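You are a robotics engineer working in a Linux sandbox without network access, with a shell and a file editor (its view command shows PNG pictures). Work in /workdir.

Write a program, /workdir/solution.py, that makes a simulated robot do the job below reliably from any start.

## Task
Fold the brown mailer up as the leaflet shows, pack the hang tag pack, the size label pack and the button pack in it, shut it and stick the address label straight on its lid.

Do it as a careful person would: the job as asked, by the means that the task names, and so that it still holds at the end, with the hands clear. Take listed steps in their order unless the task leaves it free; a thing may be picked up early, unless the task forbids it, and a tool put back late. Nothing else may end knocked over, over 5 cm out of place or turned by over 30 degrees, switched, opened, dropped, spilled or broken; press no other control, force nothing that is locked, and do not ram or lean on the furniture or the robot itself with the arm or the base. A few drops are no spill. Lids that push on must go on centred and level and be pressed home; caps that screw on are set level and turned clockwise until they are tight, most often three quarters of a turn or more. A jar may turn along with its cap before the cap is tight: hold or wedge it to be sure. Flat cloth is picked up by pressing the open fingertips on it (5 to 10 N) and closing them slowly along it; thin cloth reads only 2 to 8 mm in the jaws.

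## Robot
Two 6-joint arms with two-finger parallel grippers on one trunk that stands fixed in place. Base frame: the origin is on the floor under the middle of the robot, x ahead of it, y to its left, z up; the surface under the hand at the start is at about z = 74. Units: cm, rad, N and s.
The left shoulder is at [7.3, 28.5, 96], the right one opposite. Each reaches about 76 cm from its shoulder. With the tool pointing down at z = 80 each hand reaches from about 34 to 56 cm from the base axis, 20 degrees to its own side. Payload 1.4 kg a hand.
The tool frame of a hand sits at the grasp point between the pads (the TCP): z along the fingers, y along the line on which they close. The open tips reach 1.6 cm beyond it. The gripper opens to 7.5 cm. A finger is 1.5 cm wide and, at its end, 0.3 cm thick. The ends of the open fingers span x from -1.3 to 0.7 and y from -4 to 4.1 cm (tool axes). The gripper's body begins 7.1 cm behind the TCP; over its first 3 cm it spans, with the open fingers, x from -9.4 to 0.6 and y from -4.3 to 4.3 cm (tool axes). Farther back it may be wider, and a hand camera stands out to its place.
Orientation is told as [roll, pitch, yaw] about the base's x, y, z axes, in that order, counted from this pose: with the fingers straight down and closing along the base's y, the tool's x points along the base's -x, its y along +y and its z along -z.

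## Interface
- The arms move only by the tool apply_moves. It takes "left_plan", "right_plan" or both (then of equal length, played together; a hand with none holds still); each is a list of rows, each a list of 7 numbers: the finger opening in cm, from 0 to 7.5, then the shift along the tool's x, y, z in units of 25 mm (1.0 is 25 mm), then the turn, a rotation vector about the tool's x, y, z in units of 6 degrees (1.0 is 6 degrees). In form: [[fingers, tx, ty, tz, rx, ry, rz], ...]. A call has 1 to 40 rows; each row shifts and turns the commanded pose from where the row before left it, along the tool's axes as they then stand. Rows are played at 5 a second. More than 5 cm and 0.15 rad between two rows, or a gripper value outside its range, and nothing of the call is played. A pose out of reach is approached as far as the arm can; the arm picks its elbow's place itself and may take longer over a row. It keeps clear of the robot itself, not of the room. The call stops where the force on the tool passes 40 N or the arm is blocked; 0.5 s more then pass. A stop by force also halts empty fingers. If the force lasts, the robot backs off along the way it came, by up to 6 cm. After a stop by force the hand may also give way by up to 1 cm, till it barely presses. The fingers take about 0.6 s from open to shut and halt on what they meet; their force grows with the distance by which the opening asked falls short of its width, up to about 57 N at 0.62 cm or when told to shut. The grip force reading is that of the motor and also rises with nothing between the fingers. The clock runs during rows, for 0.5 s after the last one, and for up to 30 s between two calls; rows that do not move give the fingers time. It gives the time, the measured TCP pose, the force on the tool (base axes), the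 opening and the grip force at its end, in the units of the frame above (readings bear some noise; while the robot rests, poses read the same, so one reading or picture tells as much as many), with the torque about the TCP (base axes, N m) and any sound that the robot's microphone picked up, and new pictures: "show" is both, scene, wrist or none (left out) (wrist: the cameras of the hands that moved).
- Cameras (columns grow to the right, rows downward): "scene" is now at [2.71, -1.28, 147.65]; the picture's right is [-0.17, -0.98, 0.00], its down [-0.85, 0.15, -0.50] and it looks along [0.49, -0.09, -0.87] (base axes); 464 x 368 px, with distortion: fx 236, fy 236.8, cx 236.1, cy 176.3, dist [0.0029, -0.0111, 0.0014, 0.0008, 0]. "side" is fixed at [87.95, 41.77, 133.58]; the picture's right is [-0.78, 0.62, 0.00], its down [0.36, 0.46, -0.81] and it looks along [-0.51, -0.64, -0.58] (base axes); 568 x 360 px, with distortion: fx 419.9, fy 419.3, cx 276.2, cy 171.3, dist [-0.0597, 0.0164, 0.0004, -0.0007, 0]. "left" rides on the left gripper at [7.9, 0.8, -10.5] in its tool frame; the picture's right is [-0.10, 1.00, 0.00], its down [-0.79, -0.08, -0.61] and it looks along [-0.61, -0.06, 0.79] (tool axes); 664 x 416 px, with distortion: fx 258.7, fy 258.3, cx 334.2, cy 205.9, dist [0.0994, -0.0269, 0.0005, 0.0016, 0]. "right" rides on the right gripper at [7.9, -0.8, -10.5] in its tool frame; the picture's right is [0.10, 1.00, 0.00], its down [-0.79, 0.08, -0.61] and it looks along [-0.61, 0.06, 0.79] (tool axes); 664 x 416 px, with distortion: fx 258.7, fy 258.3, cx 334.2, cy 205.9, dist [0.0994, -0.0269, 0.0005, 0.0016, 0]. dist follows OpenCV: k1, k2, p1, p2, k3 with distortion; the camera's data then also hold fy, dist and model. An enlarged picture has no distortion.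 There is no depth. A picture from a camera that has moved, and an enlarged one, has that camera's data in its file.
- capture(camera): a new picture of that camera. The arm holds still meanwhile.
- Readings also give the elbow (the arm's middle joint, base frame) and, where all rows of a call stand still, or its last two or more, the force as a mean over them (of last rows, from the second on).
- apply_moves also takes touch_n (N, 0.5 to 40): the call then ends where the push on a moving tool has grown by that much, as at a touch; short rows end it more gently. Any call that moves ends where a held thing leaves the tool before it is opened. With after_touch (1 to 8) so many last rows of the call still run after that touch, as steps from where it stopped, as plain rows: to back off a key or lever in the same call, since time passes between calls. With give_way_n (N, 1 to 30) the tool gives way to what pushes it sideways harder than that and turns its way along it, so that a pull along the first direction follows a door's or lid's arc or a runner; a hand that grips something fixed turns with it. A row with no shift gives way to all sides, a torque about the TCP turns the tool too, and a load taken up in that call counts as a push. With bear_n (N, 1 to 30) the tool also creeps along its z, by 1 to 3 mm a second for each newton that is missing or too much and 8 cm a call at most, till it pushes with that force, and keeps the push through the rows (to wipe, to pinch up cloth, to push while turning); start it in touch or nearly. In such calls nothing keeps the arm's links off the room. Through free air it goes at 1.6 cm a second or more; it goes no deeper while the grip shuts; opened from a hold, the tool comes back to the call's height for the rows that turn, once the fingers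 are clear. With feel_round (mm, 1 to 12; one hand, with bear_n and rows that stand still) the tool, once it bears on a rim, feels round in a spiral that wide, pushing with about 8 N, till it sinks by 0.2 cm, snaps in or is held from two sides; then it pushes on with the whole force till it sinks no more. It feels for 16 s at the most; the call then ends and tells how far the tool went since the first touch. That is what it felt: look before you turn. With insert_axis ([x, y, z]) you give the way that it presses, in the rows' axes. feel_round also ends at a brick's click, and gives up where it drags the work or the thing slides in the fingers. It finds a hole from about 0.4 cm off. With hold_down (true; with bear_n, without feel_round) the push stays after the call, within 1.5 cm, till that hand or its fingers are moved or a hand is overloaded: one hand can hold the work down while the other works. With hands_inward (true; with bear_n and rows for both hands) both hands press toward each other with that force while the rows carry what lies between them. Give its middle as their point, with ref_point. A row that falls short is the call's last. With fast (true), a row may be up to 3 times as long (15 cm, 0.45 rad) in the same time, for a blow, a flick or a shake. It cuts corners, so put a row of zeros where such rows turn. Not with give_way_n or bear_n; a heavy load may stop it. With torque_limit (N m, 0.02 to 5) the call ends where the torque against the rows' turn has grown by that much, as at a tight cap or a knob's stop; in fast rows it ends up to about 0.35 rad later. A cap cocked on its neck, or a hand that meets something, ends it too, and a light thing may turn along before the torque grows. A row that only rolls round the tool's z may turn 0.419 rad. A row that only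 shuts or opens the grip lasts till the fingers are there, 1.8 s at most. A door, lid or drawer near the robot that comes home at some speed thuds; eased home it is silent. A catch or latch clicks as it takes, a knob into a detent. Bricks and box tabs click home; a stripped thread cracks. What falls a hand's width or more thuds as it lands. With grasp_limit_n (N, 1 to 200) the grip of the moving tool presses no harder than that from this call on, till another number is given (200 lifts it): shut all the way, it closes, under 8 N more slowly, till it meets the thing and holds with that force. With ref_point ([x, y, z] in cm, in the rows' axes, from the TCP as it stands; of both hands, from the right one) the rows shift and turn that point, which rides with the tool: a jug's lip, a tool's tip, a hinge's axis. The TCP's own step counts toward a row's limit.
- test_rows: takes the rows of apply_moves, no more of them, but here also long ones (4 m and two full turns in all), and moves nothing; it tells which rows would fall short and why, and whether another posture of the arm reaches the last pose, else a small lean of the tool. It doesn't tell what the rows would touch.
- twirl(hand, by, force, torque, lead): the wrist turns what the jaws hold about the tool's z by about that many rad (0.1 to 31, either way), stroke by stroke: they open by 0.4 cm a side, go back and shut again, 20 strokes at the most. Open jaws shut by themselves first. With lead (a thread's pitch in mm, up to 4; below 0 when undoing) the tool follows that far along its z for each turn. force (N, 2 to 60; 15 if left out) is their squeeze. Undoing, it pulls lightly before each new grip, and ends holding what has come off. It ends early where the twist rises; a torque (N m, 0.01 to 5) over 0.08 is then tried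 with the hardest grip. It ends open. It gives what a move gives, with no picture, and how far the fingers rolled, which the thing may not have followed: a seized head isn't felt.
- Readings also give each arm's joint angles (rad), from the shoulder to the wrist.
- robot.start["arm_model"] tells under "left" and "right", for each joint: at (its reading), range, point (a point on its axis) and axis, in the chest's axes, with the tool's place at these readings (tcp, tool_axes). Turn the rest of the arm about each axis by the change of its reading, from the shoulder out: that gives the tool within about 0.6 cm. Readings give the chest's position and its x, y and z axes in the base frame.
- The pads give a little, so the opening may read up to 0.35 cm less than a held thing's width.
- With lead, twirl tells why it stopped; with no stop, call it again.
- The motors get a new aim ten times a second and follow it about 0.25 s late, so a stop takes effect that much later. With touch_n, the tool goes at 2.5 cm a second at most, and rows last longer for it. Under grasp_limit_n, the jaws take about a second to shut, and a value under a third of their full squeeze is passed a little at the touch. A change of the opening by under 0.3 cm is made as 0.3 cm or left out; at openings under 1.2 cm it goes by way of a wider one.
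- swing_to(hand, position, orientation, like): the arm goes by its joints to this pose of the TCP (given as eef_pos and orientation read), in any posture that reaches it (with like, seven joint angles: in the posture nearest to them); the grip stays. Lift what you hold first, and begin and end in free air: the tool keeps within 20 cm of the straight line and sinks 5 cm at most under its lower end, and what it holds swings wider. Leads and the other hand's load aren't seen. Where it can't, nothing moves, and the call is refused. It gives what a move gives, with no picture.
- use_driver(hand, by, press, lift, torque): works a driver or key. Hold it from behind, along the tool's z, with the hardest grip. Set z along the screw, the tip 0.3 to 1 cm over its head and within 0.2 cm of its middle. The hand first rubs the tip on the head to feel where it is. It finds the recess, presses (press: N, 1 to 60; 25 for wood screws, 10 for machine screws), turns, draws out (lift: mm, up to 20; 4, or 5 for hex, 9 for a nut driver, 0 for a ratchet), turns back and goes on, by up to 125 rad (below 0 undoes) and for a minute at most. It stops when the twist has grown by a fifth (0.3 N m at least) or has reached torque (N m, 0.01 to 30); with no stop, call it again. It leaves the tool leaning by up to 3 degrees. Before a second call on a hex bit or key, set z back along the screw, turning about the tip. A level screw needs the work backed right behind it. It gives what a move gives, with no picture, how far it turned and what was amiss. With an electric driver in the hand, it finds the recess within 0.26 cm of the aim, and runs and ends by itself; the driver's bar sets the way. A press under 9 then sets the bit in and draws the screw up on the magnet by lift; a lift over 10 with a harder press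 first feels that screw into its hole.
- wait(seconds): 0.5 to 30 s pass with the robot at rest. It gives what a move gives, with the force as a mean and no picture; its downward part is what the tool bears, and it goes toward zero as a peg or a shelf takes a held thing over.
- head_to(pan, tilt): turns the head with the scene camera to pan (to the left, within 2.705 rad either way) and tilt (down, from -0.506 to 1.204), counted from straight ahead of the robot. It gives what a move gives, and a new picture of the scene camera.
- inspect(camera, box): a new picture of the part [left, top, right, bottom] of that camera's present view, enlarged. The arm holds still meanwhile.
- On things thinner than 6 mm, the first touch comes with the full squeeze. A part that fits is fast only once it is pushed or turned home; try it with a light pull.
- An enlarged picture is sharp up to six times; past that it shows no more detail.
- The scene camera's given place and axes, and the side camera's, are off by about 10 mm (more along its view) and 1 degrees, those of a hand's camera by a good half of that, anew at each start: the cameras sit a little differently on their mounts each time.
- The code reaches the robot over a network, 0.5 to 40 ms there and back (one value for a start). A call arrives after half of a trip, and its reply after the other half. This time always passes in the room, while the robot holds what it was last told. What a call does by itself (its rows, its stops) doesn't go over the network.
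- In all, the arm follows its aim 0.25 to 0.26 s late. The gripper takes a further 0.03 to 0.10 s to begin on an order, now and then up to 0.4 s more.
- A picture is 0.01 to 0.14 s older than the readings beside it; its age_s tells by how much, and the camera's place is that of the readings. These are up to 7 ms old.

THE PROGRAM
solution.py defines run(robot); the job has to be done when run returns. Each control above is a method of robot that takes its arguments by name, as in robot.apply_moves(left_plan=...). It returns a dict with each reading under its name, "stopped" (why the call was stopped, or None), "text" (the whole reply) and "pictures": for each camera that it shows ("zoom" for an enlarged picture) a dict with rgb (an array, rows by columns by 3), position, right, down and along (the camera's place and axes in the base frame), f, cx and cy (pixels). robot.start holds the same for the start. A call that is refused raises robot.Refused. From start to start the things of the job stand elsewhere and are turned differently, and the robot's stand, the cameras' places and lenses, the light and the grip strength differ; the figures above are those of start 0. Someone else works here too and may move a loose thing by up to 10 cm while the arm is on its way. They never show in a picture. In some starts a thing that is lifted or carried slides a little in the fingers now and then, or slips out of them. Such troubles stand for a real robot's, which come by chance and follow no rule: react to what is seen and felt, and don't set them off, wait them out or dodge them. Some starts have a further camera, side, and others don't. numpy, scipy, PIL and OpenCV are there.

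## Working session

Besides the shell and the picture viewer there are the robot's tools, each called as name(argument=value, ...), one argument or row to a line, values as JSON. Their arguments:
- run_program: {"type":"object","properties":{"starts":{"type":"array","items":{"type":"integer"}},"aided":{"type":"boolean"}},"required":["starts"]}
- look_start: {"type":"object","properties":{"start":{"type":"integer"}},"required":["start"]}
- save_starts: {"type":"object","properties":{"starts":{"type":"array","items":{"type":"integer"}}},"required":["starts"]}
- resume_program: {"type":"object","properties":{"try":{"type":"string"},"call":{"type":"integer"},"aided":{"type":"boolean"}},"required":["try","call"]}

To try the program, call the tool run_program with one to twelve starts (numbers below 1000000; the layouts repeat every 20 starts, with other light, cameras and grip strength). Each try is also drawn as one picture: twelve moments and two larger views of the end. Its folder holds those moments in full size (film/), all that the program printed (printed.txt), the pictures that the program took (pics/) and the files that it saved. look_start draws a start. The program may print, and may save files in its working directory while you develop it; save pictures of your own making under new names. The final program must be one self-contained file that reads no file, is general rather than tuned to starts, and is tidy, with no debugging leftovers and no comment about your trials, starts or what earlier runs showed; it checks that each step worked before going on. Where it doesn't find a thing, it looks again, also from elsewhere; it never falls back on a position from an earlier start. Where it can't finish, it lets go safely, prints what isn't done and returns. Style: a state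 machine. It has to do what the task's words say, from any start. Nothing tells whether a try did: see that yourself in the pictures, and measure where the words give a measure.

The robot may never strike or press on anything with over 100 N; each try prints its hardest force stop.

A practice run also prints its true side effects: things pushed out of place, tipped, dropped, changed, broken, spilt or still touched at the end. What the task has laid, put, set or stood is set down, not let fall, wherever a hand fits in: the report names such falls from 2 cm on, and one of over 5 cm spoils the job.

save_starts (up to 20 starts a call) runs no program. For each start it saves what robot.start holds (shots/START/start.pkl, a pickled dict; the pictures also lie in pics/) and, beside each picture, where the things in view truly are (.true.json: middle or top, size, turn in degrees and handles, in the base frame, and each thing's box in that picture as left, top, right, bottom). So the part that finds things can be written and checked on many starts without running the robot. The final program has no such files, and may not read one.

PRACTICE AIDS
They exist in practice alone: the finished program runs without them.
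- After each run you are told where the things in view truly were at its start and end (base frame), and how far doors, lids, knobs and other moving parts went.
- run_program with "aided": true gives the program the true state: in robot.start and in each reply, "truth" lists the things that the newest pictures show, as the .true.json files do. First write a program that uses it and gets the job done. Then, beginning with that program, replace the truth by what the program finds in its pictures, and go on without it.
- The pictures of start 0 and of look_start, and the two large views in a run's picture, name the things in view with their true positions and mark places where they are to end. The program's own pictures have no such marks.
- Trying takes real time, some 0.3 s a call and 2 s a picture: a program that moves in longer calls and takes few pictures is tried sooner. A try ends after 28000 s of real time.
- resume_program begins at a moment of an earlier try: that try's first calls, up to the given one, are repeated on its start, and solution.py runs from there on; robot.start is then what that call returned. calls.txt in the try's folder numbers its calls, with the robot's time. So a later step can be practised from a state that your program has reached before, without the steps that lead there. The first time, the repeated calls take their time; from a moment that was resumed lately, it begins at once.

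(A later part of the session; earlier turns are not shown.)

```bash
cd /workdir && ls -la && wc -l p*.py
```

```text
total 1324
drwxr-xr-x   9 agent agent   4096 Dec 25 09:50 .
drwxr-xr-x  22 root  root    4096 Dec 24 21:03 ..
-rw-r--r--   1 agent agent  93153 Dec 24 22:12 Z.pkl
drwxr-xr-x   2 agent agent   4096 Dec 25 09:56 __pycache__
-rw-r--r--   1 agent agent   9587 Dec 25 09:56 aid.py
-rwxr-xr-x   1 agent agent    418 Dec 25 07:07 b.sh
-rw-r--r--   1 agent agent    489 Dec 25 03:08 bounds.py
-rw-r--r--   1 agent agent    961 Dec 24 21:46 chk.py
-rw-r--r--   1 agent agent    732 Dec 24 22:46 ck2.py
-rw-r--r--   1 agent agent   2859 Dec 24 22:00 design.py
-rw-r--r--   1 agent agent   4836 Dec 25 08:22 dev.py
-rw-r--r--   1 agent agent   4663 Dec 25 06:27 dry.py
-rw-r--r--   1 agent agent   1483 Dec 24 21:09 e1.py
-rw-r--r--   1 agent agent    968 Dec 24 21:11 e2.py
-rw-r--r--   1 agent agent   1365 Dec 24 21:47 e3.py
-rw-r--r--   1 agent agent    908 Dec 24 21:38 e4.py
-rw-r--r--   1 agent agent    503 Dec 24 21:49 e5.py
-rw-r--r--   1 agent agent    564 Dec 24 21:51 e6.py
-rw-r--r--   1 agent agent    262 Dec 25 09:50 ed.py
-rw-r--r--   1 agent agent    738 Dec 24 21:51 gen.py
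-rw-r--r--   1 agent agent   6160 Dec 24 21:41 geom.py
-rw-r--r--   1 agent agent   1143 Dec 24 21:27 kin.py
-rw-r--r--   1 agent agent   1220 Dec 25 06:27 lg.py
-rw-r--r--   1 agent agent    853 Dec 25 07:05 lg2.py
-rw-r--r--   1 agent agent   6214 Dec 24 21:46 lib.py
-rwxr-xr-x   1 agent agent     88 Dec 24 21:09 mk.sh
-rw-r--r--   1 agent agent    890 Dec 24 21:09 mon.py
-rw-r--r--   1 agent agent   1441 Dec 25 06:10 off.py
drwxr-xr-x   2 agent agent   4096 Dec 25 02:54 old
-rw-r--r--   1 agent agent 568931 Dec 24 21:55 outl.pkl
-rw-r--r--   1 agent agent  16811 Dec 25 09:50 p1_core.py
-rw-r--r--   1 agent agent  21228 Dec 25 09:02 p2_see.py
-rw-r--r--   1 agent agent  11064 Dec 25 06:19 p2b_track.py
-rw-r--r--   1 agent agent  15155 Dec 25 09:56 p3_bench.py
-rw-r--r--   1 agent agent  26169 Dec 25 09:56 p4_fold.py
-rw-r--r--   1 agent agent  27208 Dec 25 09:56 p5_job.py
drwxr-xr-x   2 agent agent   4096 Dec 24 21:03 pics
-rw-r--r--   1 agent agent   1814 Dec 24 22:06 poses.py
drwxr-xr-x 150 agent agent   4096 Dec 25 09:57 runs
-rw-r--r--   1 agent agent 105200 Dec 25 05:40 s12.py
drwxr-xr-x  22 agent agent   4096 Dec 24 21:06 shots
-rw-r--r--   1 agent agent   1040 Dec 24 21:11 sil.py
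-rwxr-xr-x   1 agent agent    246 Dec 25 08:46 sl.sh
-rw-r--r--   1 agent agent 138976 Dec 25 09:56 solution.py
drwxr-xr-x   3 agent agent   4096 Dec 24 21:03 start0
-rw-r--r--   1 agent agent    823 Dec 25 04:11 t.py
-rw-r--r--   1 agent agent   1048 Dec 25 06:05 t1.py
-rw-r--r--   1 agent agent   1191 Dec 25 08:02 t10.py
-rw-r--r--   1 agent agent    455 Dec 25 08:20 t11.py
-rw-r--r--   1 agent agent    903 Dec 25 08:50 t12.py
-rw-r--r--   1 agent agent    857 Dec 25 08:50 t13.py
-rw-r--r--   1 agent agent   1119 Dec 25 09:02 t14.py
-rw-r--r--   1 agent agent    846 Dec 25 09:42 t15.py
-rw-r--r--   1 agent agent    553 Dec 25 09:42 t16.py
-rw-r--r--   1 agent agent    700 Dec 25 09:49 t17.py
-rw-r--r--   1 agent agent    949 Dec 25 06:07 t2.py
-rw-r--r--   1 agent agent   2519 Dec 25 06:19 t3.py
-rw-r--r--   1 agent agent   1225 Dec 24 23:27 t4.py
-rw-r--r--   1 agent agent   1115 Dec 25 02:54 t5.py
-rw-r--r--   1 agent agent    202 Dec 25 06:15 t6.py
-rw-r--r--   1 agent agent    445 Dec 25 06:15 t7.py
-rw-r--r--   1 agent agent   1683 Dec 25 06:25 t8.py
-rw-r--r--   1 agent agent   1432 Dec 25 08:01 t9.py
-rw-r--r--   1 agent agent    646 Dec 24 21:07 tab.py
-rw-r--r--   1 agent agent    668 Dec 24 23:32 topv.py
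drwxr-xr-x   2 agent agent   4096 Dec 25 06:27 v
-rw-r--r--   1 agent agent   4255 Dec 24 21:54 v0.py
-rw-r--r--   1 agent agent   3278 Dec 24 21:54 v1.py
-rw-r--r--   1 agent agent    759 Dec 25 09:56 x.py
-rw-r--r--   1 agent agent   1225 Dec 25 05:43 x2.py
-rw-r--r--   1 agent agent   2154 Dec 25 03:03 x_gather.py
-rw-r--r--   1 agent agent   3771 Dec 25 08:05 x_roll.py
-rw-r--r--   1 agent agent     48 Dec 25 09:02 xfull.py
-rw-r--r--   1 agent agent   1462 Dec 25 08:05 xp.py
   358 p1_core.py
   404 p2_see.py
   195 p2b_track.py
   287 p3_bench.py
   461 p4_fold.py
   570 p5_job.py
     1 poses.py
  2276 total
```

```bash
cd /workdir && cat p1_core.py
```

```text
"""Fold a roll-end mailer, put three packs in it, shut it and stick the address label on its lid.

Lengths are in cm and angles in degrees, except for joint angles and rotation vectors (rad).
The mailer's own frame has its origin on the table under the middle of the base, u towards the
back wall, v to the left and z up.
"""
import re
from collections import Counter
from enum import Enum
from itertools import product
from typing import NamedTuple

import cv2
import numpy as np
from scipy.spatial import cKDTree
from scipy.spatial.transform import Rotation

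TABLE = 74.0
PLATFORM_FRONT, PLATFORM_TOP = 15.5, 86.3        # the robot's own shoulder platform
SIDE = {"left": 1, "right": -1}
OTHER = {"left": "right", "right": "left"}
TIP = np.array([0.0, 0.0, 1.6])          # middle of the fingers' ends, in the tool frame
CORNER = np.array([0.6, 0.0, 1.6])       # their corner on the camera's side, where the fingers are straight
PALM = np.array([0.65, 0.0, -6.2])
UP = np.array([0.0, 0.0, 1.0])
FREE = np.zeros(3)


class Trouble(Exception):
    """A step did not work."""


# ---------------------------------------------------------------- geometry

def vec(*x):
    return np.array(x, float)


def unit(v):
    return np.asarray(v, float) / np.linalg.norm(v)


def rot(w):
    return cv2.Rodrigues(np.asarray(w, float))[0]


def rotvec(R):
    return Rotation.from_matrix(R).as_rotvec()


def cos_sin(deg):
    return np.cos(np.radians(deg)), np.sin(np.radians(deg))


def wrap(deg, period=360.0):
    return (deg + period / 2) % period - period / 2


def yawed(deg):
    return rot(vec(0, 0, np.radians(deg)))


def ahead(deg):
    """Leans a downward tool so that its tip leads towards +x."""
    return rot(vec(0, -np.radians(deg), 0))


def leftward(deg):
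    """Leans a downward tool so that its tip leads towards +y."""
    return rot(vec(np.radians(deg), 0, 0))


def down(camera):
    """The tool pointing down, with its camera side facing this compass direction."""
    return yawed(camera) @ np.diag([1.0, -1.0, -1.0])


def tool(h, forward, inward, camera):
    """A tool attitude told for the left hand and mirrored for the right one; inward leans the tip towards the other hand."""
    return ahead(forward) @ leftward(-SIDE[h] * inward) @ down(SIDE[h] * camera)


def block(centre, yaw, size, spacing=np.inf):
    """The corners of an upright block, or a grid of points that fills it."""
    grid = np.meshgrid(*[np.linspace(-s / 2, s / 2, int(s / spacing) + 2) for s in size])
    return centre + np.stack(grid, -1).reshape(-1, 3) @ yawed(yaw).T


def slopes(f, x, step):
    """A function's value and its derivatives, by central differences."""
    return f(x), np.stack([(f(x + d) - f(x - d)) / (2 * d.sum()) for d in np.diag(step)], 1)


def robust_fit(linearised, start, spread, scales, noise=0.4):
    """Gauss-Newton with a shrinking outlier scale and a Gaussian prior round the start."""
    x = np.array(start, float)
    prior = np.diag(1 / np.asarray(spread, float) ** 2)
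    for scale in scales:
        e, J = linearised(x)
        w = 1 / (1 + (e / scale) ** 2) ** 2 / max(noise, 2 * scale) ** 2
        x -= np.linalg.solve(J.T @ (J * w[:, None]) + prior, J.T @ (w * e) + prior @ (x - start))
    return x


def through_pose(residual, pose_of, x):
    """Linearises a residual that depends on x only by way of a camera pose."""
    p, R = pose_of(x)
    e, by_pose = slopes(lambda d: residual(p + d[:3], rot(d[3:]) @ R), np.zeros(6), [0.06] * 3 + [0.002] * 3)
    moved = [pose_of(x + d) for d in np.eye(len(x)) * 1e-4]
    return e, by_pose @ np.array([np.r_[p1 - p, (R1 @ R.T)[[2, 0, 1], [1, 2, 0]]] for p1, R1 in moved]).T / 1e-4


# ---------------------------------------------------------------- arms

class Arm:
    """One arm's kinematics, with the errors between its motors' readings and its true pose.

    errors: six joint offsets, sag of elbow and wrist, scale of two wrist joints, a shift and a tilt
    of the whole arm, and the shift and turn of the hand camera on its mount.
    """
    JOINTS = [0, 1, 3, 4, 5, 6]
    STRAIGHTEST = 0.6                    # with a straighter elbow the tool's place and force are poorly known
    STIFFNESS = vec(7000, 7500, 7500, 1400, 1100, 1100)      # N cm / rad
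    SPREAD = np.r_[np.radians([1.5, 1.0, 1.0, 3.5, 3.5, 3.5, 0.12, 0.25, 0.5, 0.4]), [3.0] * 3, np.radians([1.0] * 2),
                   [0.5] * 3, np.radians([1.2] * 3)]
    USUAL = np.r_[np.radians([0, 0, 0, 0, 0, 0, 0.45, -0.25]), np.zeros(13)]
    # Spheres (x, y, z, radius) that cover a finger, tip first, and the rest of the hand.
    FINGER = np.array([(0, 0.1, 1.1, 0.55), (-0.7, 0.3, -0.4, 1.1), (-0.3, 0.8, -2.5, 1.0), (-2.8, 0.8, -2.5, 1.1),
                       (-0.5, 1.4, -5.3, 1.4), (-4.2, 1.4, -5.2, 1.5), (-8, 1.4, -6.4, 1.5)])
    HAND = np.array([(-1, 3, -8, 1.8), (-1, -3, -8, 1.8), (-7.6, 3, -8, 1.8), (-7.6, -3, -8, 1.8), (-4.4, 0, -9.5, 3.1),
                     (-4.4, 0, -13, 3.1), (-4.4, 0, -16.6, 3.6), (-8.3, 0, -10, 1.5), (8.6, 0, -11.6, 2.1), (4, 0, -11.8, 0.8)])

    def __init__(self, model, chest):
        self.zero = vec(*model["at"])[self.JOINTS]
        self.limits = np.array(model["range"], float)[self.JOINTS]
        self.points = np.array(model["point"], float)[self.JOINTS] + chest
        self.axes = np.array([unit(model["axis"][j]) for j in self.JOINTS])
        self.tcp = vec(*model["tcp"]) + chest
        self.tool = Rotation.from_matrix(np.array(model["tool_axes"]).T).as_matrix()
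        self.errors = np.zeros(len(self.SPREAD))

    def chain(self, q):
        """Tool place and axes, and each joint's point and axis, for an arm without errors."""
        R, t, points, axes = np.eye(3), np.zeros(3), [], []
        for point, axis, angle in zip(self.points, self.axes, q - self.zero):
            points.append(R @ point + t)
            axes.append(R @ axis)
            R = R @ rot(axis * angle)
            t = points[-1] - R @ point
        return R @ self.tcp + t, R @ self.tool, np.array(points), np.array(axes)

    def bend(self, q, errors):
        """What the true joint angles have over the motors' ones."""
        p, R, points, axes = self.chain(q)
        masses = np.array([(points[2] + points[3]) / 2, points[3], points[4], p + R @ vec(-4, 0, -11)])
        load = [np.cross(masses[j - 2:] - points[j], -UP) @ axes[j] @ vec(0.1, 0.04, 0.04, 0.08)[j - 2:] for j in (2, 3)]
        wrist = errors[7] * load[1] + errors[8] * (q[3] - 0.6)
        return errors[:6] + vec(0, 0, errors[6] * load[0], wrist, errors[9] * (q[4] - 1.57), 0)

    def true_chain(self, q, errors):
        p, R, points, axes = self.chain(q + self.bend(q, errors) if errors.any() else q)
        tilt = rot(np.r_[errors[13:15], 0])
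        shift = errors[10:13] + self.points[0] - tilt @ self.points[0]
        return tilt @ p + shift, tilt @ R, points @ tilt.T + shift, axes @ tilt.T

    def true_pose(self, q, errors=None):
        return self.true_chain(q, self.errors if errors is None else errors)[:2]

    def spheres(self, q, g, tips=True, errors=None):
        """Centres and radii of spheres that cover the hand and the forearm."""
        p, R, points, axes = self.true_chain(q, self.errors if errors is None else errors)
        finger = self.FINGER[0 if tips else 3:] + (0, g / 2, 0, 0)
        hand = np.vstack([self.HAND, finger, finger * (1, -1, 1, 1)])
        motor = p + R @ self.HAND[6, :3] - 6.5 * axes[4]
        forearm = np.linspace(points[3], points[2], 5)
        return np.vstack([p + hand[:, :3] @ R.T, motor, forearm]), np.r_[hand[:, 3], 3.6, 4.6, [3.8] * 4]

    def platform_room(self, q):
        """How far the robot reckons an aim to be from its own platform; it holds back one that comes within a centimetre."""
        centres, radii = self.spheres(q, 7.5, errors=0 * self.errors)
        return (np.maximum(centres[:, 0] - PLATFORM_FRONT, centres[:, 2] - PLATFORM_TOP) - radii).min()

    def give_per_newton(self, q, part=TIP):
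        """How far each joint's aim has to lead for a force at a part of the tool."""
        p, R, points, axes = self.chain(q)
        return np.cross(axes, p + R @ part - points) / self.STIFFNESS[:, None]

    def solve(self, p, R, seed, errors=None):
        """Motor angles that put the true tool at a pose, and by how far they miss it (cm)."""
        best = None
        for q in (seed, vec(*seed[:3], 0.5, 1.57, 1.2), vec(*seed[:3], 0.5, 1.57, -1.2)):
            for _ in range(40):
                here, turned, points, axes = self.true_chain(q, self.errors if errors is None else errors)
                miss = np.r_[p - here, 20 * rotvec(R @ turned.T)]
                if np.linalg.norm(miss) < 0.005:
                    return q, 0.0
                J = np.r_[np.cross(axes, here - points).T, 20 * axes.T]
                dq = np.linalg.solve(J.T @ J + np.eye(6), J.T @ miss)
                q = np.clip(q + dq / max(1, np.abs(dq).max() / 0.4), *self.limits.T)
            if best is None or np.linalg.norm(miss) < best[1] - 0.1:
                best = q, np.linalg.norm(miss)
        return best


class Stop(NamedTuple):
    """A true tool pose with the fingers' opening and the force (N) that a part of it is to exert there. None keeps either."""
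    p: np.ndarray
    R: np.ndarray
    g: float = None
    push: np.ndarray = FREE
    part: np.ndarray = TIP


class Hands:
    """Moves both tools through stops. The joints are springs: aim = where a hand should be + give, which makes its push."""

    def __init__(self, robot):
        self.robot, self.last = robot, robot.start
        self.arm = {h: Arm(robot.start["arm_model"][h], vec(*robot.start["chest position"])) for h in SIDE}
        self.opening = {h: min(7.5, self.last[h + "_grip_width"]) for h in SIDE}
        self.want, self.give, self.sent, self.clicks, self.moved_last = {}, {}, {}, 0, "right"
        for h in SIDE:
            self.resync(h)

    def resync(self, h):
        self.want[h], self.give[h], self.sent[h] = self.joints(h), np.zeros(6), self.reading(h)

    def settle(self, h):
        """Counts on from where the hand has got to, under the strain that it now has."""
        q = self.joints(h)
        self.want[h], self.give[h] = q, self.want[h] + self.give[h] - q

    def joints(self, h):
        """The motors' angles, taken from the pose reading, which has less noise than theirs."""
        arm, read = self.arm[h], vec(*self.last[h + "_joint angles"])[Arm.JOINTS]
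        q, miss = arm.solve(*self.reading(h), read, 0 * arm.errors)
        return q if miss < 0.05 else read

    def reading(self, h):
        turn = Rotation.from_euler("xyz", self.last[h + "_orientation"]).as_matrix()
        return vec(*self.last[h + "_eef_pos"]), turn @ down(180)

    def pose(self, h):
        return self.arm[h].true_pose(self.joints(h))

    def goal(self, h):
        return self.arm[h].true_pose(self.want[h])

    def width(self, h):
        return self.last[h + "_grip_width"]

    def force(self, h):
        """The force that the tip exerts, by how far the joints give."""
        q = self.joints(h)
        return np.linalg.lstsq(self.arm[h].give_per_newton(q), self.want[h] + self.give[h] - q, rcond=None)[0]

    def leeway(self, h, stop, margin=0.05):
        """How much nearer to the platform a stop might be; far below zero if the joints, less a margin, do not reach it."""
        arm = self.arm[h]
        q, miss = arm.solve(stop.p, stop.R, self.want[h])
        if miss > 0.05 or min(np.abs(arm.limits - q[:, None]).min(), q[2] - arm.STRAIGHTEST) < margin:
            return -100.0
        return arm.platform_room(q + arm.give_per_newton(q, stop.part) @ stop.push) - 1

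    def reaches(self, h, stop, margin=0.05):
        return self.leeway(h, stop, margin) > 0

    def solve(self, h, p, R, seed):
        q, miss = self.arm[h].solve(p, R, seed)
        if miss > 1.0:
            raise Trouble(f"the {h} hand does not reach {np.round(p, 1)}")
        return q

    def move(self, step=2.0, turn=7.0, show="none", options=None, **ways):
        """Straight lines from stop to stop; both hands' lists are played side by side."""
        ways = {h: way if isinstance(way, list) else [way] for h, way in ways.items()}
        tracks = {h: [(self.want[h], self.give[h], self.opening[h])] for h in ways}
        for stops in zip(*ways.values()):
            legs, count = {}, 1
            for h, (p, R, g, push, part) in zip(ways, stops):
                q, give, opening = tracks[h][-1]
                p0, R0 = self.arm[h].true_pose(q)
                more = 0 * give if push is None else self.arm[h].give_per_newton(self.arm[h].solve(p, R, q)[0], part) @ push - give
                legs[h] = p0, R0, p - p0, rotvec(R0.T @ R), give, more, opening if g is None else g
                need = max(np.linalg.norm(p - p0) / step, np.degrees(np.linalg.norm(legs[h][3])) / turn, abs(more).max() / 0.03)
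                count = max(count, int(np.ceil(need - 0.05)))
            for h, (p0, R0, shift, swing, give, more, g) in legs.items():
                for k in np.arange(1, count + 1) / count:
                    tracks[h].append((self.solve(h, p0 + k * shift, R0 @ rot(k * swing), tracks[h][-1][0]), give + k * more, g))
        return self.play(tracks, show, options)

    def swing(self, h, route, g):
        """Goes through free air by the joints, from one set of motor angles to the next."""
        self.play({h: [(self.want[h], self.give[h], g)] + [(q, np.zeros(6), g) for q in route]})
        self.anchor(h)

    def anchor(self, h):
        """Tells the robot a free hand's aim in absolute terms, since it shifts the aim of a hand that was held back."""
        p, R = self.arm[h].chain(self.want[h])[:2]
        try:
            self.last = self.robot.swing_to(hand=h, position=p.tolist(), like=np.insert(self.want[h], 2, 0).tolist(),
                                            orientation=Rotation.from_matrix(R @ down(180).T).as_euler("xyz").tolist())
        except self.robot.Refused:
            return
        self.sent[h] = p, R
        if self.last["stopped"]:
            self.resync(h)

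    def play(self, tracks, show="none", options=None):
        """Has lists of (motor angles, give, opening) played. Card slipping past a finger ends a call; then it goes on."""
        self.moved_last = next(iter(tracks))
        while True:
            aims = {h: (self.want[h], self.give[h], self.opening[h]) for h in SIDE}
            rows, legs = self.rows(tracks)
            for i in range(0, len(legs), 40):
                plans = {h + "_plan": rows[h][i:i + 40] for h in rows}
                self.last = self.robot.apply_moves(show=show if i + 40 >= len(legs) else "none", **plans, **(options or {}))
                self.clicks += self.last["text"].count("click")
                if self.last["stopped"]:
                    break
            else:
                return self.last
            for h in SIDE:
                self.resync(h)
            if "left the tool" not in self.last["stopped"]:
                raise Trouble(self.last["stopped"])
            reached = legs[i + int(re.search(r"row (\d+)", self.last["stopped"])[1]) - 1]
            left = legs[-1] + 1 - reached
            tracks = {h: [(self.want[h], self.give[h], 0)] + (tracks[h][reached:] if h in tracks else [aims[h]] * left) for h in SIDE}

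    def rows(self, tracks):
        """The rows for each hand, and for each row the point of the tracks that it heads for."""
        rows, owners = {h: [] for h in tracks}, []
        for i in range(1, len(next(iter(tracks.values())))):
            count = 1
            while True:
                legs = {h: self.leg(h, track[i - 1], track[i], count) for h, track in tracks.items()}
                if all(np.linalg.norm(row[1:4]) < 1.7 and np.linalg.norm(row[4:]) < 1.4 for leg, _ in legs.values() for row in leg):
                    break
                count += 1
            owners += [i] * count
            for h, (leg, end) in legs.items():
                rows[h] += leg
                self.sent[h], (self.want[h], self.give[h], self.opening[h]) = end, tracks[h][i]
        return rows, owners

    def leg(self, h, start, end, count):
        rows, (p0, R0) = [], self.sent[h]
        q0, q1 = start[0] + start[1], end[0] + end[1]
        for k in np.arange(1, count + 1) / count:
            p, R = self.arm[h].chain(q0 + k * (q1 - q0))[:2]
            rows.append(np.r_[end[2], R0.T @ (p - p0) / 2.5, np.degrees(rotvec(R0.T @ R)) / 6].tolist())
            p0, R0 = p, R
        return rows, (p0, R0)

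    def rest(self, h, g=None, rows=2, show="none", options=None):
        """Stands still, to work the fingers or to let the arm settle."""
        return self.play({h: [(self.want[h], self.give[h], self.opening[h] if g is None else g)] * (rows + 1)}, show, options)
```

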